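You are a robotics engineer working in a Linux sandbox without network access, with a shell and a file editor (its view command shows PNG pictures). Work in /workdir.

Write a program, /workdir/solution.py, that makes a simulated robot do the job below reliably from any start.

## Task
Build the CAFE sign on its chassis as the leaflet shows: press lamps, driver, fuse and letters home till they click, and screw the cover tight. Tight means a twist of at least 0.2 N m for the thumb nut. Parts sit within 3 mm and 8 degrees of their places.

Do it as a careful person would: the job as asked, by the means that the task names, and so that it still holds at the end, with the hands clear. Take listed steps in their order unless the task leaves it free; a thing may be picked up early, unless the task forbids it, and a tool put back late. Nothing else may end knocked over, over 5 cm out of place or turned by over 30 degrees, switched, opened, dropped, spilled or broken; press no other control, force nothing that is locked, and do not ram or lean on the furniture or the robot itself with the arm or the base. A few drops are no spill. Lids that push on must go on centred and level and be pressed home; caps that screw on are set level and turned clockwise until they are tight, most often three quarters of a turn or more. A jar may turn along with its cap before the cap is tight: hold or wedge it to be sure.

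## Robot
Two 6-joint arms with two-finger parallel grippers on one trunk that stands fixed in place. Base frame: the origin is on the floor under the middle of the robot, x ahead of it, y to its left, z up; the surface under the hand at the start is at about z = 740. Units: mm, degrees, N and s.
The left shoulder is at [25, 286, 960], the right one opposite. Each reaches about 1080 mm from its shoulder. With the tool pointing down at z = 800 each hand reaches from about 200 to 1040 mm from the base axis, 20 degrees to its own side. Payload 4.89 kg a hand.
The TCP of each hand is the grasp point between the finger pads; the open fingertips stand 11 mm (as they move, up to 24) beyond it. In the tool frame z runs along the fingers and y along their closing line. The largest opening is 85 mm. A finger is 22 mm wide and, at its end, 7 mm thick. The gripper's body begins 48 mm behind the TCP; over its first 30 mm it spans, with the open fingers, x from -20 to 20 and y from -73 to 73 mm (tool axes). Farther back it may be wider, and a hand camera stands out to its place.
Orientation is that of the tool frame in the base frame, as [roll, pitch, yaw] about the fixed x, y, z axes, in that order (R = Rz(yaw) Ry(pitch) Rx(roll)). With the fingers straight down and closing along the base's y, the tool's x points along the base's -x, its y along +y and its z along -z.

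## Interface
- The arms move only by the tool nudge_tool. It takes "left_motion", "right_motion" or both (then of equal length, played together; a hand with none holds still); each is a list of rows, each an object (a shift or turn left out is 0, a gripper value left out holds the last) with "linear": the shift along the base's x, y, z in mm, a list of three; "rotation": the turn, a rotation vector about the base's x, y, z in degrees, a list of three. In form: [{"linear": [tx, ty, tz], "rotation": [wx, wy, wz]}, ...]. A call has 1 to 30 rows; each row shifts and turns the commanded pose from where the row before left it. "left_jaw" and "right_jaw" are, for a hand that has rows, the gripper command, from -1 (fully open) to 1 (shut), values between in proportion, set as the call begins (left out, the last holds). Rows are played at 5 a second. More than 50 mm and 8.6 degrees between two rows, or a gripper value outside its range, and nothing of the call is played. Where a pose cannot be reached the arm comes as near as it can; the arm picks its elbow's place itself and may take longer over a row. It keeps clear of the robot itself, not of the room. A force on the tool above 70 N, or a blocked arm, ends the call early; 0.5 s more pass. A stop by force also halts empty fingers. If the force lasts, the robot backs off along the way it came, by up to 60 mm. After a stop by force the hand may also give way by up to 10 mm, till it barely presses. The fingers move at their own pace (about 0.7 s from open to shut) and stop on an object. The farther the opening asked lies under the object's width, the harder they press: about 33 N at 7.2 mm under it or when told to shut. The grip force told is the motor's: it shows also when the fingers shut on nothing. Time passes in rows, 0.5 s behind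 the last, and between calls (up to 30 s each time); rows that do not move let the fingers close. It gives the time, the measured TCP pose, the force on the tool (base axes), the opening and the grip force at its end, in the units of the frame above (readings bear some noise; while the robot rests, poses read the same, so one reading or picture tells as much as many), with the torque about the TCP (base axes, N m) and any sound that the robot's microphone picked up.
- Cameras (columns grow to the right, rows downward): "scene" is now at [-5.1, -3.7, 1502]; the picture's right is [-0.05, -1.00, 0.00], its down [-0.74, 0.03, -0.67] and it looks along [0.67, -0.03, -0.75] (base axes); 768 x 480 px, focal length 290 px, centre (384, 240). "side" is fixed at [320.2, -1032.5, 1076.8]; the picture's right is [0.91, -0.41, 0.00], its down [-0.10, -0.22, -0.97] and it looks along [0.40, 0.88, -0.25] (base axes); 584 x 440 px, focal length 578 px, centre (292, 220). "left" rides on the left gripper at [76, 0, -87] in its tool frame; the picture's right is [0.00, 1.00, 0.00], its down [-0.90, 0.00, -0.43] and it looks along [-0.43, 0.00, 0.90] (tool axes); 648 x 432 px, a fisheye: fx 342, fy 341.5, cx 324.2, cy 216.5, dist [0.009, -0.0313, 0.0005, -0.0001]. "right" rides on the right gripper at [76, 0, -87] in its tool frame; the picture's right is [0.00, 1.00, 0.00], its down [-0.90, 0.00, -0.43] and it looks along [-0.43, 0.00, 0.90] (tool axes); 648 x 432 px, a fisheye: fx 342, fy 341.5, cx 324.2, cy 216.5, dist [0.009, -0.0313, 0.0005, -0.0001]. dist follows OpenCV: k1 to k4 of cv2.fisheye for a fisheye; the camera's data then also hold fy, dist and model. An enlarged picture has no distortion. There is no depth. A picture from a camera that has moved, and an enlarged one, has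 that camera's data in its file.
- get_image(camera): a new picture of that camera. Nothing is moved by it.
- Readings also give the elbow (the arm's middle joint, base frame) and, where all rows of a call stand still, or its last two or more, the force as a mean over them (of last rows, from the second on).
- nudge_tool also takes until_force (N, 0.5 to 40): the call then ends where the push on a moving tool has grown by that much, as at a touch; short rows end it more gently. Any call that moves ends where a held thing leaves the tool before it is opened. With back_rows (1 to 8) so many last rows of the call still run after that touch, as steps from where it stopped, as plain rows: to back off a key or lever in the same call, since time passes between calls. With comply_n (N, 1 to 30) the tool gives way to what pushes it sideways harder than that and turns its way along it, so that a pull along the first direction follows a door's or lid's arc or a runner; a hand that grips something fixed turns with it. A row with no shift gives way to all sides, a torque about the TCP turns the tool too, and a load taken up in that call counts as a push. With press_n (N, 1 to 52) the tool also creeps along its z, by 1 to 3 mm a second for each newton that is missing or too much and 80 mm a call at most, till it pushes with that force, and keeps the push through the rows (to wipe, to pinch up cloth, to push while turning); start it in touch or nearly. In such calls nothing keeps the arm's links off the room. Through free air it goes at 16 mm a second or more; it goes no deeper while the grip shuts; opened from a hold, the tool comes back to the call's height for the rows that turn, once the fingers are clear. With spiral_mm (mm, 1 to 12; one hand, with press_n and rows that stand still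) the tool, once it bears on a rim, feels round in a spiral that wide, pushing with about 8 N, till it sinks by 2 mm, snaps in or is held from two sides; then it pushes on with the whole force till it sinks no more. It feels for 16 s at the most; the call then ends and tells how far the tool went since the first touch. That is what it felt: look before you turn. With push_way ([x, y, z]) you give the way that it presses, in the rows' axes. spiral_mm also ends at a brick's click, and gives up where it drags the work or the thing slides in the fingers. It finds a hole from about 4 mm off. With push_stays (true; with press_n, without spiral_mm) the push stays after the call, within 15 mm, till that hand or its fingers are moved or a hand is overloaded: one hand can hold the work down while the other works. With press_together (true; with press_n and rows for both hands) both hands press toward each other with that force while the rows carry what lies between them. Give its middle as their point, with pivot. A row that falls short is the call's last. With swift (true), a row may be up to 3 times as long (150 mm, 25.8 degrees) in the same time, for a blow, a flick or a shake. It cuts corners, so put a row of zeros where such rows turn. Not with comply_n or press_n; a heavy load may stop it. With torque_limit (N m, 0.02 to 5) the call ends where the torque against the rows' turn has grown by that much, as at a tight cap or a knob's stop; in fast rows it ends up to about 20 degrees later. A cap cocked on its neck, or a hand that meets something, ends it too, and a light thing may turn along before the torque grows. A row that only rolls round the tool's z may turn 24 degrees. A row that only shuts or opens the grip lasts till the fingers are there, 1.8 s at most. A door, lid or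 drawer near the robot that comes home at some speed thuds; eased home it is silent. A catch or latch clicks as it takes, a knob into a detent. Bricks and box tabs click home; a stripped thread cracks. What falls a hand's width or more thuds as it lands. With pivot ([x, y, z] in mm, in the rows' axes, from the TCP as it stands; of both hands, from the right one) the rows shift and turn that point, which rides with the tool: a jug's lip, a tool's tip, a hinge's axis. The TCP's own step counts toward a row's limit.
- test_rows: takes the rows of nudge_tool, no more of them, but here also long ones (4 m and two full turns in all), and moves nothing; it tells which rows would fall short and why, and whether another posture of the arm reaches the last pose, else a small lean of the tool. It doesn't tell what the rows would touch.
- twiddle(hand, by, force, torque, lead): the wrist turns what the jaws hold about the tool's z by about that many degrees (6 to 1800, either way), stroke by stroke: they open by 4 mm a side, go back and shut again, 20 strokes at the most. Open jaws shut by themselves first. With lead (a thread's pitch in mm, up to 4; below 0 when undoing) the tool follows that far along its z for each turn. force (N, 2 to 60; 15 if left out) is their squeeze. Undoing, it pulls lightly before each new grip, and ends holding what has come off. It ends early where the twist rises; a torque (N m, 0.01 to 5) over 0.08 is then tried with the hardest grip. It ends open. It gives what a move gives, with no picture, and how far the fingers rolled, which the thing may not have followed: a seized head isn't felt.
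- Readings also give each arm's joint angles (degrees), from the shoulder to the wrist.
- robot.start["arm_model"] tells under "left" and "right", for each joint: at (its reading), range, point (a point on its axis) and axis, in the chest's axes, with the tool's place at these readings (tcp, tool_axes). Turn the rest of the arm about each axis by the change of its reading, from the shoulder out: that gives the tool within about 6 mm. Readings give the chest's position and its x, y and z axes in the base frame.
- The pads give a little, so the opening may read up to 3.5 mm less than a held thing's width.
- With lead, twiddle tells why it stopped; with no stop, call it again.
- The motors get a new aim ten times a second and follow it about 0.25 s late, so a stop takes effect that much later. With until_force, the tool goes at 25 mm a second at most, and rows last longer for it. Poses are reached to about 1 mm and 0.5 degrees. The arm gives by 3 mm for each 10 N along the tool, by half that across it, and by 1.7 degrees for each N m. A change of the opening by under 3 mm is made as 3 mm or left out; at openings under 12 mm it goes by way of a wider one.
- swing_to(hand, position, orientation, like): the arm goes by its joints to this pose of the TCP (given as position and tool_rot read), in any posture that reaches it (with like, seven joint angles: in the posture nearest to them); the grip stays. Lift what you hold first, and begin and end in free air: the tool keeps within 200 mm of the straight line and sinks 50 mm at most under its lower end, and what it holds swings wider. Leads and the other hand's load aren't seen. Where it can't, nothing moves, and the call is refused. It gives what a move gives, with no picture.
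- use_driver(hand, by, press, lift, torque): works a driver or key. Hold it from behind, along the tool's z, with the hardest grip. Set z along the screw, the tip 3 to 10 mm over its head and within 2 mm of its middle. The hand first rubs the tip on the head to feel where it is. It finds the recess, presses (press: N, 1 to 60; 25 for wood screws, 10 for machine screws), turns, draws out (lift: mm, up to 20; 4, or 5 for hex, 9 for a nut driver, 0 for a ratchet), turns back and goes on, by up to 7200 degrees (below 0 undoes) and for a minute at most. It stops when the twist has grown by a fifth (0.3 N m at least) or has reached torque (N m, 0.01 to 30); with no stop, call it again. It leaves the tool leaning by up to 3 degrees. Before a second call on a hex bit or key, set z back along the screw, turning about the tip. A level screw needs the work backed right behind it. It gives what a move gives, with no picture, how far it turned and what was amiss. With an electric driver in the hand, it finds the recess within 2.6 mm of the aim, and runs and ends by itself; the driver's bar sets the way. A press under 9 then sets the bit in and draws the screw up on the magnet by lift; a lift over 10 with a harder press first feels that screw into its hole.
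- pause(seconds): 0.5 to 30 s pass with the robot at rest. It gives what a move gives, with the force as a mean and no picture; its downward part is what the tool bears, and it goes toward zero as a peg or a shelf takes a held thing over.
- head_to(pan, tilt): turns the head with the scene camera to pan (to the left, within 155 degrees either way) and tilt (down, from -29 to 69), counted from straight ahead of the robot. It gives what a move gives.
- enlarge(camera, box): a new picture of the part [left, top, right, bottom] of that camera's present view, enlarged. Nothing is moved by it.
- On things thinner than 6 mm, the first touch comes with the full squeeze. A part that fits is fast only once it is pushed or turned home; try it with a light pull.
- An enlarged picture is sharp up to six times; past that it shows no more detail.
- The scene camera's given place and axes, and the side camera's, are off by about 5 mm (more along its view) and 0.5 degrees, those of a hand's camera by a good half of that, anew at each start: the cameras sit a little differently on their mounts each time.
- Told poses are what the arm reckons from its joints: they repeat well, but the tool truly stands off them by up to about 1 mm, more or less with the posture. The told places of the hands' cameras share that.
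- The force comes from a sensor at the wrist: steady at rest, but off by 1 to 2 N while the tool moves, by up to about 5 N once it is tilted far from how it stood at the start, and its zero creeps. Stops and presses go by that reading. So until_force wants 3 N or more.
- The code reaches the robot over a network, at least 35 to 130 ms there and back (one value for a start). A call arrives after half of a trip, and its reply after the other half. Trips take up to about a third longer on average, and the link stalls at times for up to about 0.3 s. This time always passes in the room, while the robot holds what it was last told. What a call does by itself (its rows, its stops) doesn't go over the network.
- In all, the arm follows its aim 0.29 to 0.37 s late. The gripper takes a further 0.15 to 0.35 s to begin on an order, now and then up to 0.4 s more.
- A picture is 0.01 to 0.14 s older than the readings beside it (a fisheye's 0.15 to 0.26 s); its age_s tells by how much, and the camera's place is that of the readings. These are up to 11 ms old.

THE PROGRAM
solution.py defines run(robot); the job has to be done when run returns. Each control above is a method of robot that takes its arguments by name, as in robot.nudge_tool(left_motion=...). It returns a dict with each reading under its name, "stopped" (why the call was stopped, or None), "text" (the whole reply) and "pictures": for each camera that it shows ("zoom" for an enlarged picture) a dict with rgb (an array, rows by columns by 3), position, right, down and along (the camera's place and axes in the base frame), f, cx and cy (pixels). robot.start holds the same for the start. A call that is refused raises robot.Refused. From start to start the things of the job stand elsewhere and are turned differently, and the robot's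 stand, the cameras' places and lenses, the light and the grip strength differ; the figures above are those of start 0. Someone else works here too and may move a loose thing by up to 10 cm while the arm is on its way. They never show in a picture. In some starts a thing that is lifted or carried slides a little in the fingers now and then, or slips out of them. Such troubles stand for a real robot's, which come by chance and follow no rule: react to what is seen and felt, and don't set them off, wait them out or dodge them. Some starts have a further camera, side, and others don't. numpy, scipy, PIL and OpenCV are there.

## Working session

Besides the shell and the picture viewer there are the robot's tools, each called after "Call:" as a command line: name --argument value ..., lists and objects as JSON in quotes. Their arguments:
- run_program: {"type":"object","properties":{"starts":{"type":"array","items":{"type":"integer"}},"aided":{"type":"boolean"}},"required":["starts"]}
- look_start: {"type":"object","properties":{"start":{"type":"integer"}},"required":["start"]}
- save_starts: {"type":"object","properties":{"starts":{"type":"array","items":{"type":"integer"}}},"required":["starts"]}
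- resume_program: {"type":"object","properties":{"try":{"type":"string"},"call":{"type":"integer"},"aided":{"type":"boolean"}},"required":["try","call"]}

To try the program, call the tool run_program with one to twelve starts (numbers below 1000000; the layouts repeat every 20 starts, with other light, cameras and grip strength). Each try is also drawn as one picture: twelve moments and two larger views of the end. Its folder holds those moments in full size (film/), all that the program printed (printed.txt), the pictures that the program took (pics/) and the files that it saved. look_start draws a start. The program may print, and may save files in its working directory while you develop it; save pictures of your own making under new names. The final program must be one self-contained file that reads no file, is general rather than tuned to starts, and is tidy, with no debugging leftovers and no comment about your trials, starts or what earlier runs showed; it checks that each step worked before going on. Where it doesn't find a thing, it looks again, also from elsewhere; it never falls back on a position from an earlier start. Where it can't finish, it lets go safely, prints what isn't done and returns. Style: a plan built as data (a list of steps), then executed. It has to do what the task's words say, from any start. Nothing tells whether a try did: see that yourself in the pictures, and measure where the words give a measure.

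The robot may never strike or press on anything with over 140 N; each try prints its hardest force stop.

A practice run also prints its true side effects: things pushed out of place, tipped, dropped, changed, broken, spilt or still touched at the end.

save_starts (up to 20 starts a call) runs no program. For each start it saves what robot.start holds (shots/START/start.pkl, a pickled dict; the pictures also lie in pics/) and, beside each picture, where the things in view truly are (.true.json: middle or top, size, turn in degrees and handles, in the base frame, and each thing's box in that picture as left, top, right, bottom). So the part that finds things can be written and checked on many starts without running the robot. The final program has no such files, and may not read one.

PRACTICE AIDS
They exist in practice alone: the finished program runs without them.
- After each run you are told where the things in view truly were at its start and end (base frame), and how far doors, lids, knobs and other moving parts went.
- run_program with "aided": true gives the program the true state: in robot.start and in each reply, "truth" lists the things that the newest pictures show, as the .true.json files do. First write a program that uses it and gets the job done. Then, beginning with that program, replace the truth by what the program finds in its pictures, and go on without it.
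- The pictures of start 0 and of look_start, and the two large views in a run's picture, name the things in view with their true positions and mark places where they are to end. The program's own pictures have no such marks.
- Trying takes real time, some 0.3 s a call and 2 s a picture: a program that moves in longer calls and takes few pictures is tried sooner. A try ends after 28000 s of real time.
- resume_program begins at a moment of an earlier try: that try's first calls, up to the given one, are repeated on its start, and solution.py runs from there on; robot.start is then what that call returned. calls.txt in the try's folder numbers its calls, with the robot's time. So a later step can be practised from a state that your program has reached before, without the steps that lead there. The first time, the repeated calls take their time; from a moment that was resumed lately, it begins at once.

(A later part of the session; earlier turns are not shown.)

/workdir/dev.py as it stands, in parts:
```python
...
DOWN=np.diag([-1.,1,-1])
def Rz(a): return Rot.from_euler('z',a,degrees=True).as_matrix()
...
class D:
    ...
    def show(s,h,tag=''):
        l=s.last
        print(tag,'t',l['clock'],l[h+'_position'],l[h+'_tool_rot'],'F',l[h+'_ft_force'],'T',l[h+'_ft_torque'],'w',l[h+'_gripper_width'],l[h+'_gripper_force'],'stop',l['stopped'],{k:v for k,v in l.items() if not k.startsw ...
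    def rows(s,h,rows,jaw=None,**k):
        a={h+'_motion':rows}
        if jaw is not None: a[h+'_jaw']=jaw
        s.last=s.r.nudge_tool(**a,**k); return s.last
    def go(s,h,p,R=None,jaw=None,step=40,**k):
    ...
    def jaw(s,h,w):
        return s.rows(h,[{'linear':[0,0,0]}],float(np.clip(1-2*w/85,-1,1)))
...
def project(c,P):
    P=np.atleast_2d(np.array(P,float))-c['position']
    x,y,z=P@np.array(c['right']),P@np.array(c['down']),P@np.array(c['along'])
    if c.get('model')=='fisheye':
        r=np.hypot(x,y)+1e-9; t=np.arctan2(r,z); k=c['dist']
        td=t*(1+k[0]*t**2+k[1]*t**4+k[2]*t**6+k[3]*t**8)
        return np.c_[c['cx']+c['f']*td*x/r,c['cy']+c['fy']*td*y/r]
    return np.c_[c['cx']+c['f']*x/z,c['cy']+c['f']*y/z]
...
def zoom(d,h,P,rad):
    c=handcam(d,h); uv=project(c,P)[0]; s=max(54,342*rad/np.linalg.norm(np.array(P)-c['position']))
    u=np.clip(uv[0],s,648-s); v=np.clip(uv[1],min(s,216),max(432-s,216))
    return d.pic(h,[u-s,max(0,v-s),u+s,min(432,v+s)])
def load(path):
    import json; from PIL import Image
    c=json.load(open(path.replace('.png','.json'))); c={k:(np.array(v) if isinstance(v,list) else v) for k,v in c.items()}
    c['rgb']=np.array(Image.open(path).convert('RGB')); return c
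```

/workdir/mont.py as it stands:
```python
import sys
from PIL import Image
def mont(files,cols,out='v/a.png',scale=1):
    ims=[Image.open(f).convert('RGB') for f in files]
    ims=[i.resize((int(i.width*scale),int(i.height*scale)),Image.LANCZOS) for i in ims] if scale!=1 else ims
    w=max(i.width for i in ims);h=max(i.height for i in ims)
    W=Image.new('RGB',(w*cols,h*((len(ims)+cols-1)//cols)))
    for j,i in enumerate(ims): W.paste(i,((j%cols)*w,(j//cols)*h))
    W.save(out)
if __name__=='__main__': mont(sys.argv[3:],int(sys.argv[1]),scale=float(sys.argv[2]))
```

View /workdir/v/b.png

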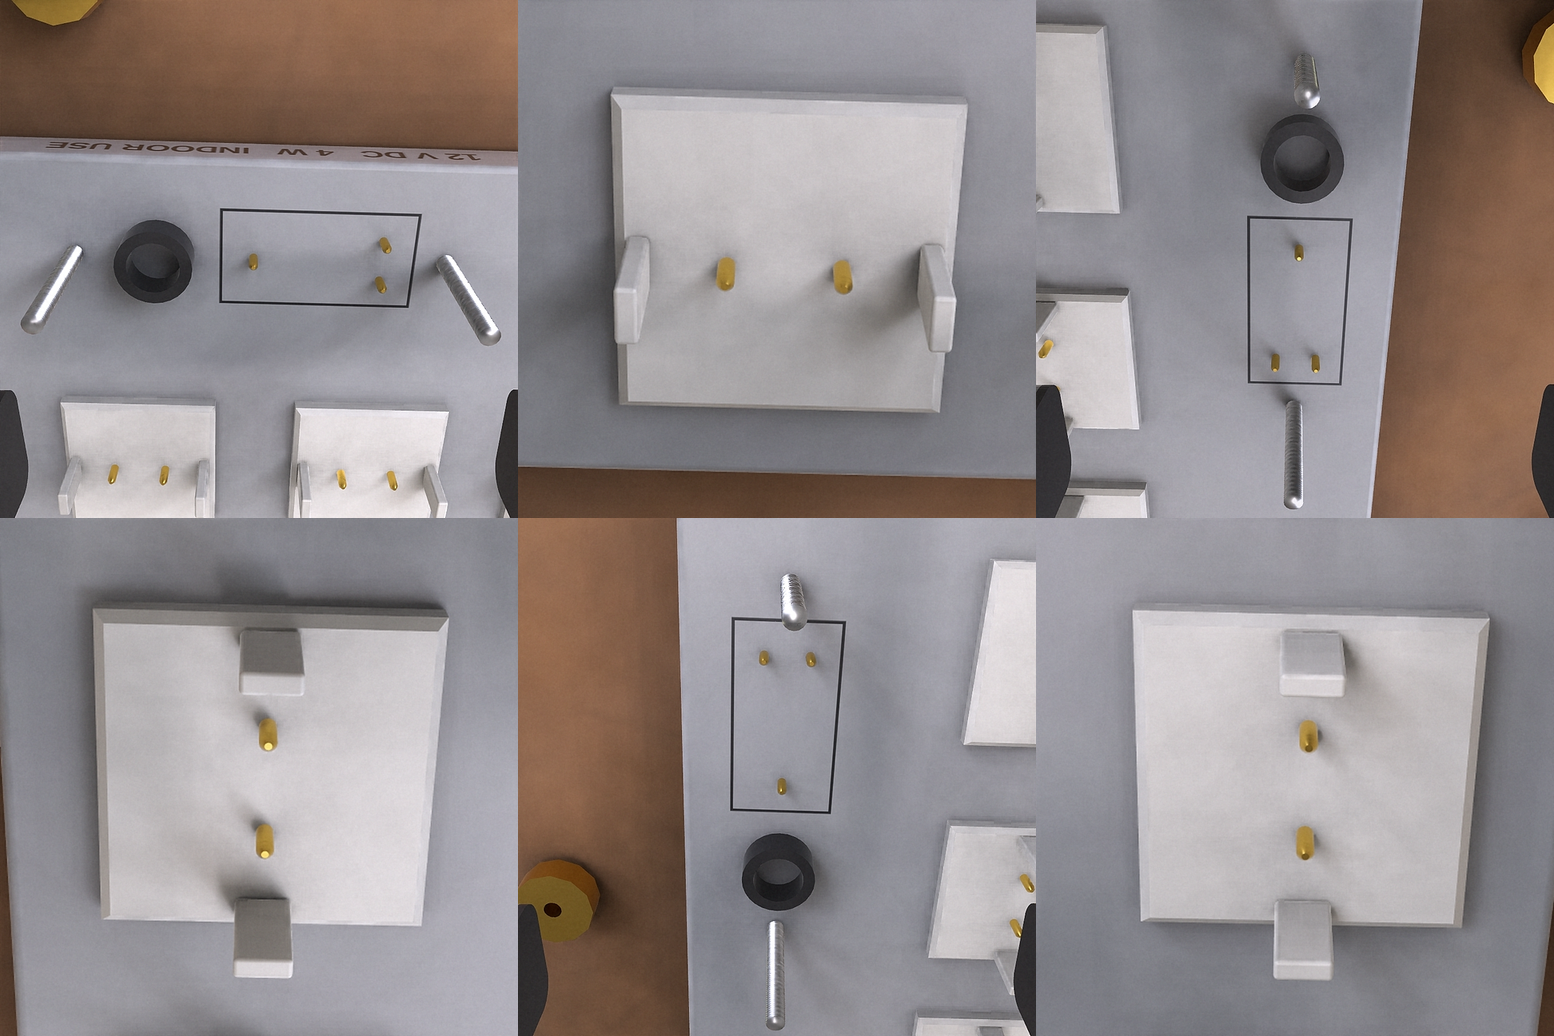

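View /workdir/v/a.png

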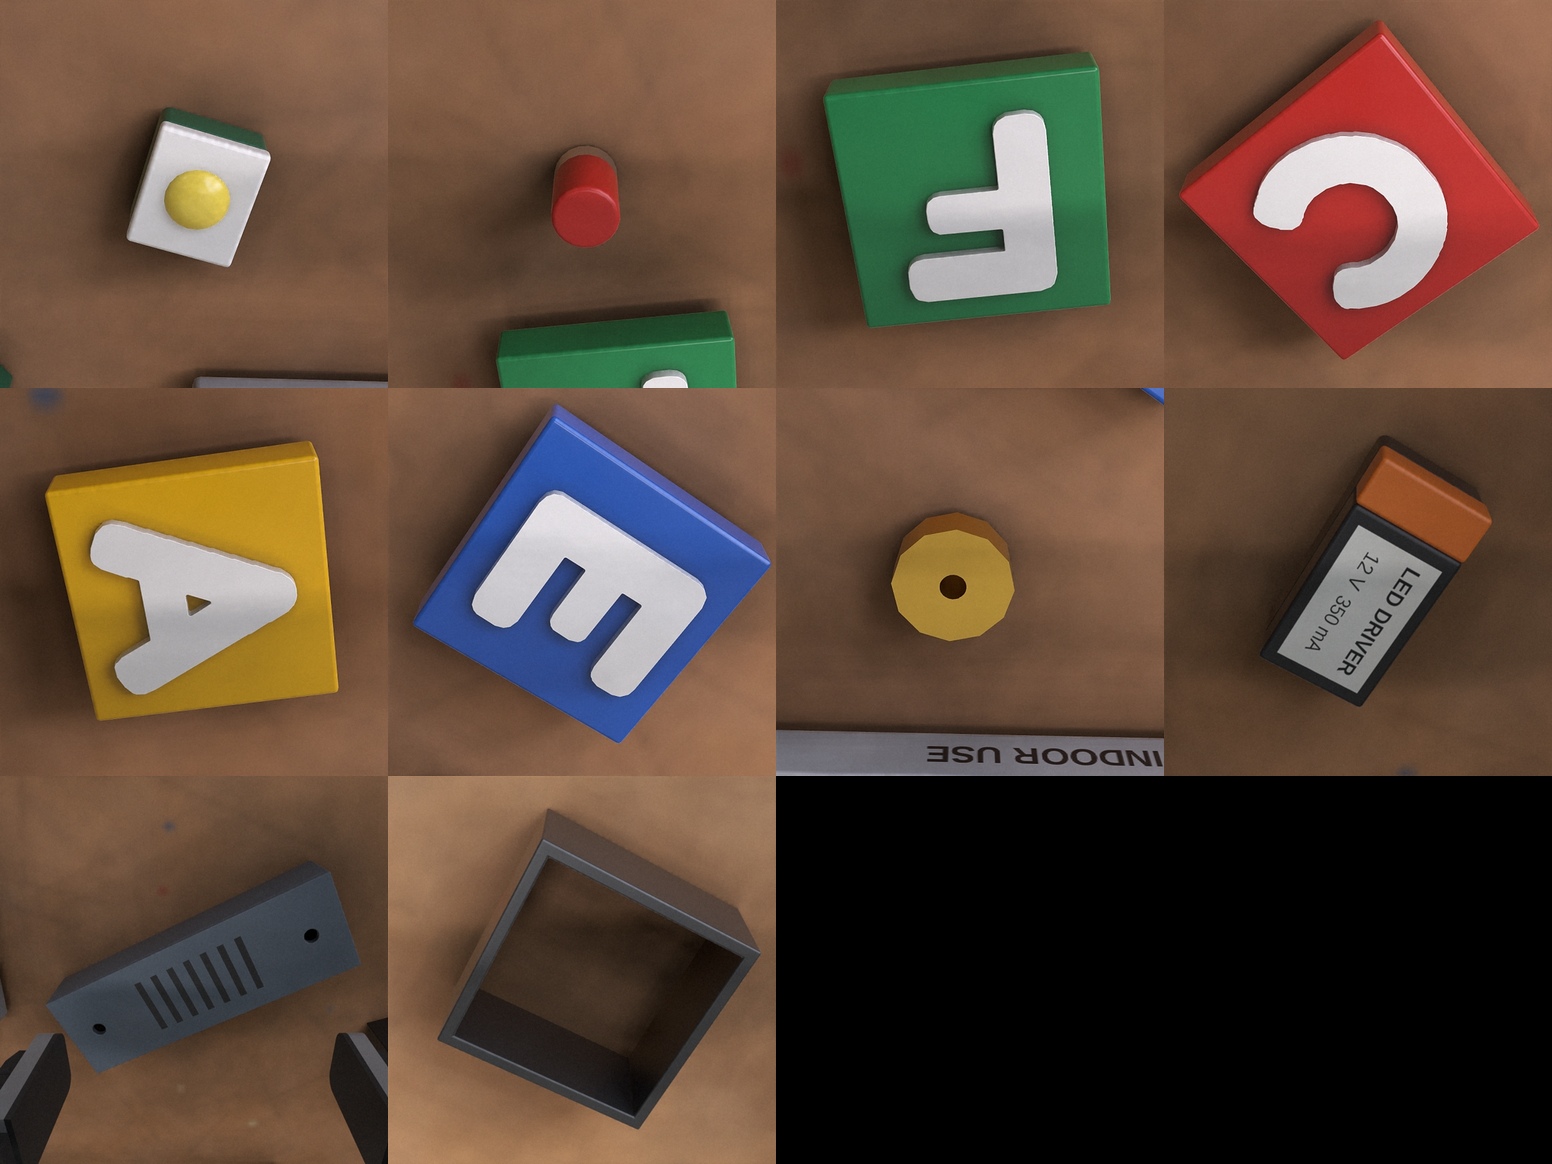

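```bash
cd /workdir; cat > tri.py <<'E'
from dev import *
from scipy.optimize import least_squares
P='runs/004_start0/pics/'
cams={n:load(P+f'{n:03d}_zoom.png') for n in (6,11,16,20,26,31)}
off={6:(0,0),11:(518,0),16:(1036,0),20:(0,518),26:(518,518),31:(1036,518)}
obs={ # name: {view:(x,y)}
'oA':{6:(220.5,209.5),16:(1352,219.5),26:(731.5,810)},
'oB':{6:(421,215),16:(1340.5,384),26:(732.5,618.5)},
'oC':{6:(408.5,306.5),16:(1248.5,382),26:(845,622)},
'oD':{6:(220.5,302),16:(1248.5,217),26:(830,812)},
'studR':{6:(33,323),16:(1308,96),26:(776,1020)},
'studL':{6:(490,335),16:(1294,498),26:(794,617)},
'ring':{6:(152,267),16:(1303,164.5),26:(779,877)},
'pin1':{6:(252,266),16:(1299,258),26:(781,791)},
'pin2':{6:(387,250),16:(1316,369),26:(764,661)},
'pin3':{6:(382,289),16:(1275,369),26:(812,662)},
'lpinR':{11:(725,283),20:(268,744),31:(1306,853),6:(112,481)},
'lpinL':{11:(844,286),20:(265,851),31:(1309,745),6:(164,481)},
'padA':{11:(611,94),20:(449,617),31:(1141,921)},
'padB':{11:(968,104),20:(421,925),31:(1133,610)},
'padC':{11:(939,413),20:(102,919),31:(1490,618)},
'padD':{11:(618,404),20:(93,608),31:(1461,926)},
'padAt':{11:(622,109),20:(433,631),31:(1154,916)},
'padBt':{11:(956,118),20:(409,920),31:(1145,623)},
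'clipR':{11:(626,316),20:(272,685),31:(1304,971)},
'clipL':{11:(943,324),20:(263,970),31:(1312,686)},
}
names=list(obs)
def cam(c,x):
    R=np.array([c['right'],c['down'],c['along']]).T
    R2=R@Rot.from_rotvec(x[3:6],degrees=True).as_matrix()
    return dict(c,position=c['position']+R@x[:3],right=R2[:,0],down=R2[:,1],along=R2[:,2])
def res(x):
    r=[]
    for i,n in enumerate(names):
        for v,uv in obs[n].items():
            r+=list(project(cam(cams[v],x),x[6+3*i:9+3*i])[0]-(np.array(uv)-off[v])/0.8)
    return np.r_[r,x[:3]/3,x[3:6]/.3]
x0=np.r_[np.zeros(6),np.tile([744,-122,760],len(names))]
s=least_squares(res,x0,loss='soft_l1'); x=s.x; print(x[:6],np.std(res(x)))
pts={n:x[6+3*i:9+3*i] for i,n in enumerate(names)}
u=pts['studR']-pts['studL']; yaw=np.degrees(np.arctan2(u[1],u[0])); print(yaw)
o=(pts['studR']+pts['studL'])/2; o[2]=0
print(o,(o-[744,-122,0])@Rz(yaw))
for n in names: print(n,np.round((pts[n]-o)@Rz(yaw),2))
pickle.dump(x[:6],open('he0.pkl','wb'))
E
python3 tri.py
```

```text
[-1.32133776 -0.24043716 -1.17292428 -0.03150255  0.07922516  0.11668808] 0.9159677539091545
-91.72969780335504
[ 702.18605023 -120.13708575    0.        ] [ -0.59993909 -41.85112804   0.        ]
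oA [ 11.38 -14.18 761.69]
oB [-43.08 -14.17 761.54]
oC [-43.2   14.23 761.29]
oD [ 11.2   14.2  761.31]
studR [ 51.97  -0.   801.71]
studL [-51.97   0.   801.53]
ring [ 2.8790e+01 -2.0000e-02  7.6935e+02]
pin1 [ 2.080e+00 -1.300e-01  7.674e+02]
pin2 [-33.88  -5.96 767.27]
pin3 [-34.06   6.05 767.1 ]
lpinR [ 44.09  71.96 772.28]
lpinL [ 28.08  71.92 772.08]
padA [ 59.75  48.25 764.69]
padB [ 12.47  48.32 764.52]
padC [ 12.46  95.64 764.55]
padD [ 59.76  95.57 764.39]
padAt [ 58.18  50.32 765.81]
padBt [ 13.94  50.08 765.44]
clipR [ 56.29  71.92 783.09]
clipL [ 15.82  71.9  783.06]
```

```bash
cd /workdir; cat > lay.py <<'E'
import json,numpy as np,pickle
def layout(i):
    things={}
    for c in ['scene','left','right','side']:
        try: t=json.load(open(f'/workdir/shots/{i}/pics/000_{c}.true.json'))
        except: continue
        for x in t['things']: things[(x['name'],tuple(x['centre']))]=x
    return list(things.values())
E
python3 - <<'E'
from lay import *; from dev import *
for i in range(20):
    L=layout(i); ch=[t for t in L if t['name']=='sign chassis'][0]
    def dist(p): return [int(np.hypot(p[0]-60,p[1]-s*420)) for s in (1,-1)]
    sites={n:np.array(ch['centre'])+Rz(ch['yaw'])@[u,v,0] for n,(u,v) in dict(C=(-108,30),A=(-36,30),F=(36,30),E=(108,30),drv=(-16,-42),fu=(29,-42),s1=(-52,-42),s2=(52,-42)).items()}
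    print(i,' '.join(f'{n}{dist(p)}' for n,p in sites.items()),'| far:',[(t['name'].split()[-1],min(dist(t['centre']))) for t in L if min(dist(t['centre']))>890])
s=pickle.load(open('shots/5/start.pkl','rb')); print(s['arm_model']['left']['point'],s['chest position'])
E
```

```text
0 C[839, 824] A[876, 788] F[918, 759] E[963, 734] drv[829, 715] fu[857, 695] s1[808, 733] s2[872, 686] | far: []
1 C[975, 826] A[912, 819] F[850, 819] E[790, 825] drv[933, 891] fu[896, 891] s1[963, 892] s2[877, 892] | far: [('collar', 896)]
2 C[865, 868] A[902, 835] F[943, 807] E[987, 785] drv[854, 761] fu[881, 743] s1[833, 778] s2[896, 734] | far: [('collar', 915), ('collar', 994), ('face', 919), ('face', 910)]
3 C[833, 939] A[869, 907] F[909, 879] E[953, 857] drv[820, 833] fu[847, 815] s1[800, 849] s2[862, 806] | far: [('collar', 948)]
4 C[762, 957] A[795, 922] F[834, 891] E[877, 865] drv[745, 849] fu[772, 828] s1[726, 867] s2[786, 819] | far: []
5 C[780, 888] A[811, 848] F[848, 811] E[888, 780] drv[759, 776] fu[784, 752] s1[740, 797] s2[797, 740] | far: [('cover', 897), ('face', 947)]
6 C[884, 997] A[920, 969] F[959, 945] E[1002, 926] drv[870, 894] fu[897, 878] s1[850, 908] s2[911, 871] | far: [('chassis', 914), ('face', 944), ('cartridge', 913)]
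7 C[722, 902] A[784, 901] F[847, 906] E[912, 916] drv[769, 830] fu[810, 833] s1[736, 829] s2[832, 836] | far: []
8 C[813, 855] A[848, 817] F[887, 784] E[930, 757] drv[798, 745] fu[825, 723] s1[778, 764] s2[839, 712] | far: [('collar', 900)]
9 C[861, 889] A[846, 940] F[838, 993] E[835, 1049] drv[915, 1005] fu[910, 1037] s1[920, 980] s2[908, 1053] | far: [('collar', 952)]
10 C[745, 951] A[769, 905] F[798, 863] E[833, 825] drv[711, 837] fu[731, 809] s1[696, 860] s2[742, 795] | far: [('face', 900), ('face', 922)]
11 C[774, 905] A[803, 862] F[837, 823] E[875, 789] drv[748, 792] fu[772, 766] s1[731, 814] s2[784, 753] | far: []
12 C[806, 886] A[840, 848] F[878, 815] E[921, 788] drv[789, 776] fu[815, 754] s1[770, 795] s2[829, 743] | far: [('collar', 914), ('module', 922)]
13 C[680, 885] A[727, 856] F[777, 833] E[830, 815] drv[689, 782] fu[723, 767] s1[663, 796] s2[741, 760] | far: []
14 C[808, 958] A[834, 917] F[866, 879] E[902, 846] drv[778, 846] fu[799, 821] s1[762, 867] s2[811, 809] | far: [('module', 966), ('face', 947), ('face', 932)]
15 C[839, 897] A[879, 867] F[923, 843] E[970, 824] drv[834, 793] fu[863, 777] s1[812, 808] s2[879, 770] | far: []
16 C[778, 886] A[809, 844] F[844, 806] E[884, 774] drv[756, 773] fu[780, 748] s1[738, 794] s2[793, 736] | far: []
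17 C[803, 871] A[829, 825] F[859, 782] E[894, 744] drv[771, 757] fu[792, 728] s1[756, 780] s2[804, 714] | far: [('collar', 939)]
18 C[946, 687] A[903, 715] F[863, 749] E[827, 788] drv[951, 789] fu[928, 809] s1[971, 775] s2[917, 819] | far: [('collar', 895), ('face', 903), ('face', 904), ('module', 944)]
19 C[833, 812] A[862, 768] F[897, 729] E[935, 695] drv[808, 698] fu[832, 672] s1[791, 720] s2[844, 659] | far: []
[[60.0, 420.0, 0.0], [64.6, 282.1, 0.0], [64.6, 282.1, 0.0], [213.2, 418.1, 396.5], [589.0, 430.6, 285.8], [593.3, 303.7, 285.8], [693.3, 306.9, 185.9]] [-0.0, -0.0, 960.0]
```

```bash
cd /workdir; cat > solution.py <<'E'
import sys; sys.path.insert(0,'/workdir')
from dev import *
def run(robot):
    d=D(robot)
    d.go('left',[520,480,1000],DOWN)
    h='right'
    C=np.array([744.17,-121.41,0]); Rc=Rz(-91.73)
    P=C+Rc@[115,-40,810]
    print(P)
    d.go(h,P,DOWN,jaw=1); d.show(h,'go')
    d.last=robot.pause(seconds=0.5); d.show(h,'pause')
    d.last=robot.pause(seconds=1); d.show(h,'pause')
    d.rows(h,[{'linear':[0,0,0]}]); d.show(h,'zero')
    d.rows(h,[{'linear':[0,0,0]}]*3); d.show(h,'zero')
    for k in range(3): d.go(h,P,DOWN); d.show(h,'again')
    for k in range(3): d.rows(h,[{'linear':[0.3,0,0]}]); d.show(h,'+.3')
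    for k in range(2): d.rows(h,[{'linear':[0,0,-5]}]); d.show(h,'-5z')
    d.rows(h,[{'linear':[0,0,-1]}]*25,until_force=4); d.show(h,'touch chassis'); print(d.last['text'][:200])
    d.last=robot.pause(seconds=1); d.show(h,'pause')
    d.rows(h,[{'linear':[0,0,0]}]); d.show(h,'zero')
    for k in range(3): d.rows(h,[{'linear':[0,0,-1]}]); d.show(h,'-1z')
    d.rows(h,[{'linear':[0,0,20]}]); d.show(h,'up')
    d.go(h,[620,-210,810]);d.go(h,[620,-210,780]); d.show(h)
    d.rows(h,[{'linear':[0,0,-1]}]*25,until_force=4); d.show(h,'touch table')
    d.last=robot.pause(seconds=1); d.show(h,'pause')
    for k in range(3): d.rows(h,[{'linear':[0,0,-1]}]); d.show(h,'-1z')
    d.go(h,[620,-210,820]);
    # lamp
    R=Rz(163-180+0)@DOWN
    d.go(h,[618,-274,800],R,jaw=1-2*44/85); d.show(h)
    d.go(h,[618,-274,767.5],R); d.go(h,[618,-274,767.5],R); d.show(h); zoom(d,h,[618,-274,750],35)
    d.jaw(h,0); d.show(h,'grip'); zoom(d,h,[618,-274,750],35)
    d.go(h,[618,-274,850],R); d.show(h); zoom(d,h,[618,-274,832],35)
    R=Rz(88.27)@DOWN; P=C+Rc@[108,30,0]
    d.go(h,P+[0,0,850],R); d.go(h,P+[0,0,806],R); d.go(h,P+[0,0,806],R); d.show(h); print(P); zoom(d,h,P+[0,0,775],35)
    d.rows(h,[{'linear':[0,0,-1]}]*25,until_force=4); d.show(h,'touch')
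    for k in range(12):
        d.rows(h,[{'linear':[0,0,-1.5]}]); d.show(h,'-1.5z')
        if d.last[h+'_ft_force'][2]>30: break
    zoom(d,h,P+[0,0,775],35)
    d.jaw(h,40); d.show(h); d.go(h,P+[0,0,850],R); zoom(d,h,P+[0,0,775],35)
    print([t for t in d.r.get_image(camera=h)['truth'] if 'lamp m' in t['name'] or 'chas' in t['name']])
E
```

```text
(no output)
```

Call:
run_program --starts '[0]' --aided true

```text
start 0: the program ran to its end; ended at 69 s after 57 calls; force stops 0; side effects: none; picture: runs/005_start0/film.png
truly, at the start (base frame, mm): sign chassis middle [744.0, -122.0, 772.0], turned -92.0 degrees; driver cover middle [788.0, 132.0, 754.0], turned -64.0 degrees; letter collar middle [657.0, 307.0, 754.0], turned -15.0 degrees; letter collar middle [754.0, 369.0, 754.0], turned -148.0 degrees; letter collar middle [619.0, 208.0, 754.0], turned -118.0 degrees; letter collar middle [843.0, 258.0, 754.0], turned 18.0 degrees; lamp module middle [589.0, 18.0, 748.0], turned 128.0 degrees; letter face middle [814.0, -357.0, 750.0], turned -50.0 degrees; lamp module middle [618.0, -274.0, 748.0], turned 163.0 degrees; letter face middle [754.0, -588.0, 750.0], turned 8.0 degrees; lamp module middle [541.0, 194.0, 748.0], turned 112.0 degrees; letter face middle [724.0, -424.0, 750.0], turned -84.0 degrees; lamp module middle [671.0, -338.0, 748.0], turned 38.0 degrees; letter face middle [557.0, -134.0, 750.0], turned -34.0 degrees; lamp driver middle [664.0, 109.0, 749.0], turned -31.0 degrees; fuse cartridge middle [662.0, -433.0, 751.0], turned 66.0 degrees
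truly, at the end (base frame, mm): sign chassis middle [744.0, -122.0, 772.0], turned -92.0 degrees; driver cover middle [788.0, 132.0, 754.0], turned -64.0 degrees; letter collar middle [657.0, 307.0, 754.0], turned -15.0 degrees; letter collar middle [754.0, 369.0, 754.0], turned -148.0 degrees; letter collar middle [619.0, 208.0, 754.0], turned -118.0 degrees; letter collar middle [843.0, 258.0, 754.0], turned 18.0 degrees; lamp module middle [589.0, 18.0, 748.0], turned 128.0 degrees; letter face middle [814.0, -357.0, 750.0], turned -50.0 degrees; lamp module middle [754.0, -231.0, 779.0], turned -92.0 degrees; letter face middle [754.0, -588.0, 750.0], turned 8.0 degrees; lamp module middle [541.0, 194.0, 748.0], turned 112.0 degrees; letter face middle [724.0, -424.0, 750.0], turned -84.0 degrees; lamp module middle [671.0, -338.0, 748.0], turned 38.0 degrees; letter face middle [557.0, -134.0, 750.0], turned -34.0 degrees; lamp driver middle [664.0, 109.0, 749.0], turned -31.0 degrees; fuse cartridge middle [662.0, -433.0, 751.0], turned 66.0 degrees
the left forearm leant on something, up to 4 N': '', 'stops so far': 1}
-1.5z t 59.0 [770.1, -231.0, 801.6] [-179.9, 0.1, -91.7] F [-2.8, 0.4, 12.9] T [-0.22, 0.17, -0.03] w 24.1 32.6 stop None {"right joints allow a turn about the tool's z of": [260.0, -90.0], 'stops so far': 1}
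-1.5z t 59.9 [770.2, -231.0, 801.6] [-179.9, 0.1, -91.7] F [-3.2, 0.2, 14.6] T [-0.24, 0.18, -0.02] w 24.1 32.9 stop None {"right joints allow a turn about the tool's z of": [260.0, -90.0], 'stops so far': 1}
-1.5z t 60.9 [770.2, -231.0, 801.6] [-179.9, 0.1, -91.7] F [-4.7, -0.3, 18.6] T [-0.21, 0.2, -0.01] w 24.1 32.8 stop None {"right joints allow a turn about the tool's z of": [260.0, -90.0], 'stops so far': 1}
-1.5z t 61.8 [770.2, -231.0, 801.6] [-179.8, 0.1, -91.7] F [-5.2, -0.4, 20.9] T [-0.23, 0.22, 0.0] w 24.1 32.7 stop None {"right joints allow a turn about the tool's z of": [260.0, -90.0], 'stops so far': 1}
-1.5z t 62.8 [770.2, -231.0, 801.6] [-179.8, 0.1, -91.6] F [-6.2, -0.6, 25.0] T [-0.22, 0.27, 0.0] w 24.1 32.4 stop None {"right joints allow a turn about the tool's z of": [260.0, -90.0], 'stops so far': 1}
-1.5z t 63.7 [770.2, -231.0, 801.6] [-179.8, 0.1, -91.6] F [-6.7, -0.7, 26.8] T [-0.24, 0.29, 0.0] w 24.1 33.3 stop None {"right joints allow a turn about the tool's z of": [260.0, -90.0], 'stops so far': 1}
-1.5z t 64.6 [770.2, -231.0, 801.6] [-179.8, 0.1, -91.6] F [-8.3, -1.0, 30.9] T [-0.22, 0.28, 0.01] w 24.1 32.8 stop None {"right joints allow a turn about the tool's z of": [260.0, -90.0], 'stops so far': 1}
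 t 67.3 [771.3, -231.5, 800.9] [-179.7, 0.1, -91.6] F [-0.3, 1.3, 0.5] T [-0.19, -0.03, -0.01] w 39.6 0.1 stop None {"right joints allow a turn about the tool's z of": [260.0, -90.0], 'the left forearm leant on something, up to 5 N': '', 'stops so far': 1}
[{'name': 'sign chassis', 'centre': [744.0, -122.0, 772.0], 'size': [310.0, 138.0, 64.0], 'yaw': -92.0, 'tilt': 0, 'foot_top_z': [740.0, 804.0]}, {'name': 'lamp module', 'centre': [589.0, 18.0, 748.0], 'size': [28.0, 24.0, 16.0], 'yaw': 128.0, 'tilt': 0, 'foot_top_z': [740.0, 756.0]}, {'name': 'lamp module', 'centre': [754.0, -231.0, 779.0], 'size': [28.0, 24.0, 16.0], 'yaw': -92.0, 'tilt': 90, 'foot_top_z': [767.0, 791.0]}, {'name': 'lamp module', 'centre': [541.0, 194.0, 748.0], 'size': [28.0, 24.0, 16.0], 'yaw': 112.0, 'tilt': 0, 'foot_top_z': [740.0, 756.0]}, {'name': 'lamp module', 'centre': [671.0, -338.0, 748.0], 'size': [28.0, 24.0, 16.0], 'yaw': 38.0, 'tilt': 0, 'foot_top_z': [740.0, 756.0]}]
```

```bash
cd /workdir; sed -i "s/'stopped','truth'))/'stopped','truth','left joints','right joints','stops so'))/" dev.py; sed 's/"right joints allow[^]]*]//' runs/005_start0/printed.txt | cut -c1-260 | head -48;  F=($(ls runs/005_start0/pics/*zoom.png)); python3 mont.py 3 0.7 ${F[@]}
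```

```text
[ 700.71642745 -235.14999751  810.        ]
go t 5.3 [700.3, -234.8, 809.8] [179.9, -0.2, 180.0] F [-0.1, 0.8, 0.8] T [-0.11, -0.01, 0.0] w 0.0 26.9 stop None {, 'the left forearm leant on something, up to 10 N': '', 'stops so far': 1}
pause t 6.4 [700.4, -235.2, 810.3] [179.8, 0.0, 180.0] F [-0.1, 0.8, 0.5] T [-0.13, 0.0, 0.0] w 0.0 27.1 stop None {'the left forearm leant on something, up to 6 N': '', 'stops so far': 1}
pause t 8.1 [700.4, -235.2, 810.3] [179.8, 0.0, 180.0] F [0.0, 0.7, 0.4] T [-0.11, 0.01, -0.01] w 0.0 26.8 stop None {'the left forearm leant on something, up to 5 N': '', 'stops so far': 1}
zero t 9.0 [700.4, -235.2, 810.3] [179.8, 0.0, 180.0] F [0.0, 0.5, 0.5] T [-0.08, 0.01, 0.0] w 0.0 26.9 stop None {, 'the left forearm leant on something, up to 5 N': '', 'stops so far': 1}
zero t 10.3 [700.4, -235.2, 810.3] [179.8, 0.0, 180.0] F [0.0, 1.0, 0.4] T [-0.15, 0.01, 0.0] w 0.0 26.7 stop None {, 'the left forearm leant on something, up to 5 N': '', 'stops so far': 1}
again t 11.3 [700.4, -235.2, 810.3] [179.8, 0.0, 180.0] F [-0.1, 0.8, 0.3] T [-0.13, 0.0, 0.0] w 0.0 26.4 stop None {, 'the left forearm leant on something, up to 5 N': '', 'stops so far': 1}
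again t 12.2 [701.4, -235.5, 810.2] [-179.7, 0.0, 180.0] F [0.3, 1.0, -0.2] T [-0.16, 0.05, 0.0] w 0.0 27.1 stop None {, 'the left forearm leant on something, up to 6 N': '', 'stops so far': 1}
again t 13.1 [700.4, -234.6, 810.2] [-179.7, 0.0, 180.0] F [-0.4, 0.8, -0.1] T [-0.13, -0.06, -0.01] w 0.0 26.2 stop None {, 'the left forearm leant on something, up to 5 N': '', 'stops so far': 1}
+.3 t 14.0 [700.4, -234.6, 810.2] [-179.7, 0.0, 180.0] F [-0.4, 0.7, 0.0] T [-0.11, -0.05, -0.01] w 0.0 26.2 stop None {, 'the left forearm leant on something, up to 5 N': '', 'stops so far': 1}
+.3 t 15.0 [701.3, -234.6, 810.3] [-179.7, 0.0, 180.0] F [-0.3, -0.2, -0.6] T [0.03, -0.03, -0.01] w 0.0 26.5 stop None {, 'the left forearm leant on something, up to 5 N': '', 'stops so far': 1}
+.3 t 15.9 [701.3, -234.6, 810.3] [-179.7, 0.0, 180.0] F [-0.4, -0.1, -0.6] T [0.02, -0.05, -0.01] w 0.0 26.5 stop None {, 'the left forearm leant on something, up to 5 N': '', 'stops so far': 1}
-5z t 16.8 [701.5, -234.9, 805.1] [-179.7, 0.0, 180.0] F [0.2, 0.9, -0.3] T [-0.12, 0.03, 0.0] w 0.0 26.4 stop None {, 'the left forearm leant on something, up to 6 N': '', 'stops so far': 1}
-5z t 17.8 [701.5, -234.8, 799.6] [-179.7, 0.0, 180.0] F [-0.3, 0.8, 0.3] T [-0.11, -0.04, 0.0] w 0.0 26.6 stop None {, 'the left forearm leant on something, up to 6 N': '', 'stops so far': 1}
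touch chassis t 21.9 [701.6, -234.0, 785.8] [-179.7, 0.0, 180.0] F [-0.1, 0.7, 0.7] T [-0.06, -0.01, 0.01] w 0.0 26.6 stop stopped in row 17 (right hand): the force on the tool changed by as much as was asked; the commanded pose now lies on the row's line, as 
clock: 21.9
left_position: [522.3, 468.1, 1001.3]
left_tool_rot: [-179.4, 0.3, 179.9]
left_ft_force: [0.6, 0.5, 0.2]
left_ft_torque: [-0.07, 0.09, -0.01]
left_gripper_width: 85.1
left_gripper_force: 0
pause t 23.6 [701.6, -234.0, 785.8] [-179.7, 0.0, 180.0] F [-0.1, 0.4, 0.5] T [-0.05, 0.0, 0.01] w 0.0 26.6 stop None {'the left forearm leant on something, up to 6 N': '', 'stops so far': 1}
zero t 24.5 [701.6, -234.0, 785.8] [-179.7, 0.0, 180.0] F [-0.2, 0.4, 0.6] T [-0.05, -0.02, 0.01] w 0.0 26.4 stop None {, 'the left forearm leant on something, up to 6 N': '', 'stops so far': 1}
-1z t 25.4 [701.6, -234.0, 785.8] [-179.7, 0.0, 180.0] F [-0.2, 0.7, 3.0] T [-0.04, 0.02, 0.01] w 0.0 23.1 stop None {, 'the left forearm leant on something, up to 6 N': '', 'stops so far': 1}
-1z t 26.4 [701.6, -234.1, 785.8] [-179.7, 0.0, 180.0] F [-1.3, 0.8, 5.2] T [-0.05, -0.02, 0.0] w 0.0 23.1 stop None {, 'the left forearm leant on something, up to 5 N': '', 'stops so far': 1}
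-1z t 27.3 [701.6, -234.1, 785.8] [-179.7, 0.0, 180.0] F [-1.7, 0.7, 7.6] T [-0.07, 0.04, 0.03] w 0.0 22.7 stop None {, 'the left forearm leant on something, up to 5 N': '', 'stops so far': 1}
up t 28.2 [701.0, -234.6, 803.2] [-179.7, 0.1, 180.0] F [0.2, -0.3, -0.5] T [0.04, 0.04, 0.0] w 0.0 26.5 stop None {, 'the left forearm leant on something, up to 7 N': '', 'stops so far': 1}
 t 30.5 [620.3, -209.7, 779.8] [-179.7, 0.0, 180.0] F [0.1, 1.1, 0.0] T [-0.14, 0.02, 0.0] w 0.0 26.6 stop None {, 'the left forearm leant on something, up to 7 N': '', 'stops so far': 1}
touch table t 35.0 [619.8, -210.1, 763.7] [-179.7, 0.0, 180.0] F [0.4, 0.9, 0.3] T [-0.11, 0.08, 0.01] w 0.0 26.6 stop stopped in row 19 (right hand): the force on the tool changed by as much as was asked; the commanded pose now lies on the row's line, as far 
pause t 36.6 [619.8, -210.1, 763.7] [-179.7, 0.0, 180.0] F [0.5, 0.8, 0.0] T [-0.13, 0.09, 0.0] w 0.0 26.8 stop None {'the left forearm leant on something, up to 6 N': '', 'stops so far': 1}
-1z t 37.5 [620.3, -210.2, 763.7] [-179.7, 0.0, 180.0] F [0.1, 0.9, 2.4] T [-0.09, 0.08, 0.01] w 0.0 26.3 stop None {, 'the left forearm leant on something, up to 6 N': '', 'stops so far': 1}
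-1z t 38.5 [620.2, -210.2, 763.7] [-179.7, 0.0, 180.0] F [-0.6, 0.6, 4.8] T [-0.08, 0.11, 0.01] w 0.0 26.6 stop None {, 'the left forearm leant on something, up to 5 N': '', 'stops so far': 1}
-1z t 39.4 [620.2, -210.2, 763.7] [-179.7, 0.0, 180.0] F [-1.4, 0.5, 7.4] T [-0.09, 0.12, 0.0] w 0.0 26.8 stop None {, 'the left forearm leant on something, up to 6 N': '', 'stops so far': 1}
 t 41.9 [617.8, -274.4, 800.6] [179.7, 0.0, 163.0] F [0.0, 0.9, 0.1] T [-0.13, 0.02, 0.0] w 44.6 0.1 stop None {, 'the left forearm leant on something, up to 7 N': '', 'stops so far': 1}
 t 43.8 [618.3, -273.9, 767.9] [-179.7, 0.2, 163.1] F [-0.1, 0.3, 0.6] T [-0.04, 0.0, -0.01] w 44.6 0.1 stop None {, 'the left forearm leant on something, up to 6 N': '', 'stops so far': 1}
grip t 45.5 [618.2, -274.4, 767.7] [-179.8, 0.2, 163.1] F [0.0, 0.2, 0.3] T [-0.04, 0.03, -0.01] w 24.1 32.7 stop None {, 'the left forearm leant on something, up to 6 N': '', 'stops so far': 1}
 t 47.0 [617.8, -273.8, 849.9] [-179.7, -0.1, 163.1] F [0.3, 1.0, 0.0] T [-0.14, 0.06, -0.01] w 24.1 33.2 stop None {, 'the left forearm leant on something, up to 7 N': '', 'stops so far': 1}
 t 52.8 [770.1, -231.0, 806.4] [180.0, 0.4, -91.7] F [-0.7, 1.3, -0.2] T [-0.18, -0.1, 0.01] w 24.1 32.7 stop None {, 'the left forearm leant on something, up to 7 N': '', 'stops so far': 1}
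[ 770.895848   -230.26646076    0.        ]
touch t 55.2 [770.1, -231.2, 801.8] [179.9, 0.4, -91.7] F [0.9, 1.1, 0.7] T [-0.17, 0.1, -0.01] w 24.1 32.9 stop stopped in row 8 (right hand): the force on the tool changed by as much as was asked; the commanded pose now lies on the row's line, as far along a
-1.5z t 56.2 [770.1, -231.1, 801.6] [-180.0, 0.3, -91.7] F [0.2, 0.9, 4.2] T [-0.2, 0.1, 0.0] w 24.1 32.4 stop None {, 'the left forearm leant on something, up to 5 N': '', 'stops so far': 1}
-1.5z t 57.1 [770.2, -231.1, 801.6] [-180.0, 0.3, -91.7] F [-1.0, 0.6, 6.5] T [-0.18, 0.1, 0.0] w 24.1 33.3 stop None {, 'the left forearm leant on something, up to 5 N': '', 'stops so far': 1}
-1.5z t 58.1 [770.2, -231.1, 801.6] [-180.0, 0.3, -91.7] F [-1.2, 0.4, 8.5] T [-0.2, 0.16, -0.01] w 24.1 33.3 stop None {, 'the left forearm leant on something, up to 4 N': '', 'stops so far': 1}
-1.5z t 59.0 [770.1, -231.0, 801.6] [-179.9, 0.1, -91.7] F [-2.8, 0.4, 12.9] T [-0.22, 0.17, -0.03] w 24.1 32.6 stop None {, 'stops so far': 1}
-1.5z t 59.9 [770.2, -231.0, 801.6] [-179.9, 0.1, -91.7] F [-3.2, 0.2, 14.6] T [-0.24, 0.18, -0.02] w 24.1 32.9 stop None {, 'stops so far': 1}
-1.5z t 60.9 [770.2, -231.0, 801.6] [-179.9, 0.1, -91.7] F [-4.7, -0.3, 18.6] T [-0.21, 0.2, -0.01] w 24.1 32.8 stop None {, 'stops so far': 1}
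-1.5z t 61.8 [770.2, -231.0, 801.6] [-179.8, 0.1, -91.7] F [-5.2, -0.4, 20.9] T [-0.23, 0.22, 0.0] w 24.1 32.7 stop None {, 'stops so far': 1}
```

View /workdir/v/a.png

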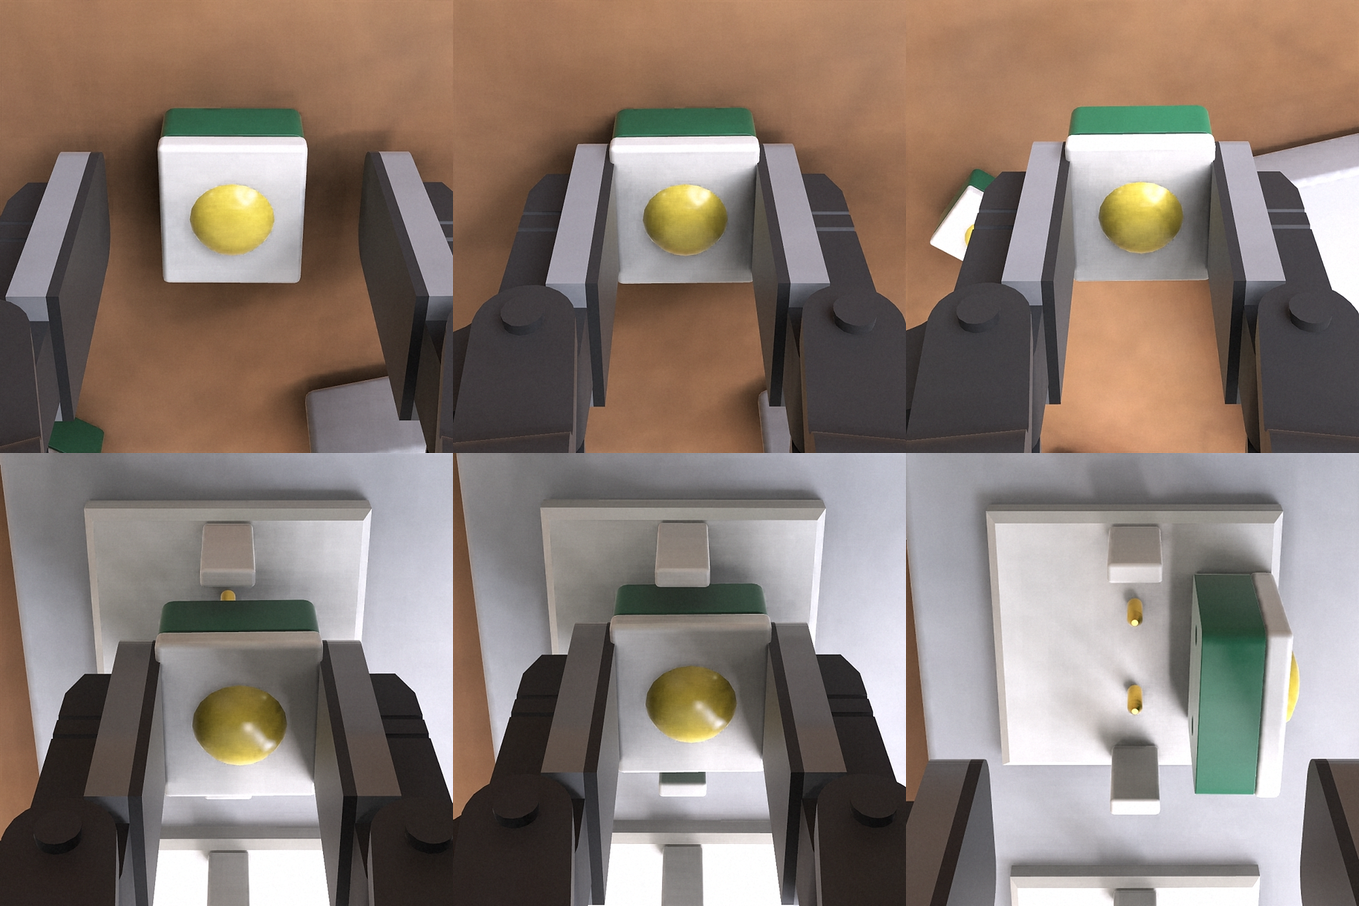

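```bash
cd /workdir; cat >> dev.py <<'E'
def ortho(c,z,x0,x1,y0,y1,s=1.0):
    import cv2
    xs=np.arange(x1,x0,-s); ys=np.arange(y1,y0,-s)
    X,Y=np.meshgrid(xs,ys,indexing='ij'); uv=project(c,np.c_[X.ravel(),Y.ravel(),np.full(X.size,z)]).reshape(*X.shape,2).astype(np.float32)
    return cv2.remap(c['rgb'],uv[...,0]-.5,uv[...,1]-.5,cv2.INTER_LINEAR)
E
python3 - <<'E'
from dev import *; from PIL import Image; import cv2
ims=[]
for i in (0,8,9,18,13,6):
    s=pickle.load(open(f'shots/{i}/start.pkl','rb'))
    o=ortho(s['pictures']['scene'],740,300,1400,-1000,1000,3)
    for y in range(-1000,1001,100): cv2.line(o,((1000-y)//3,0),((1000-y)//3,8 if y%500 else 30),(255,255,0),1)
    for x in range(300,1401,100): cv2.line(o,(0,(1400-x)//3),(8 if x%500 else 30,(1400-x)//3),(255,255,0),1)
    ims.append(o)
Image.fromarray(np.vstack([np.hstack(ims[k:k+2]) for k in (0,2,4)])).save('v/a.png')
E
cat > solution.py <<'E'
import sys; sys.path.insert(0,'/workdir')
from dev import *
def run(robot):
    d=D(robot)
    d.go('left',[400,320,1020],DOWN); d.show('left')
    h='right'
    C=np.array([744.17,-121.41,0]); Rc=Rz(-91.73)
    for (x,y,a),u,err in (((618,-274,163-180),108,(0,0)),((671,-338,38),36,(1.5,0)),((589,18,128-180),-36,(0,-2))):
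        R=Rz(a)@DOWN
        d.go(h,[x,y,850],R,jaw=1-2*44/85)
        d.go(h,[x,y,767.5],R); d.go(h,[x,y,767.5],R)
        d.jaw(h,0); d.show(h,'grip')
        d.go(h,[x,y,850],R)
        R=Rz(88.27)@DOWN; P=C+Rc@[u+err[0],30+err[1],0]
        d.go(h,P+[0,0,850],R); d.go(h,P+[0,0,804],R); d.go(h,P+[0,0,804],R); d.show(h); print(P); zoom(d,h,P+[0,0,775],35)
        d.rows(h,[{'linear':[0,0,0]}]*2,press_n=25,spiral_mm=4); d.show(h,'spiral'); print(d.last['text'][-700:])
        zoom(d,h,P+[0,0,775],35)
        d.jaw(h,40); d.show(h); d.go(h,P+[0,0,850],R)
    print([(t['centre'],t['yaw'],t['tilt']) for t in d.r.get_image(camera=h)['truth'] if 'lamp m' in t['name'] or 'chas' in t['name']])
E
```

```text
(no output)
```

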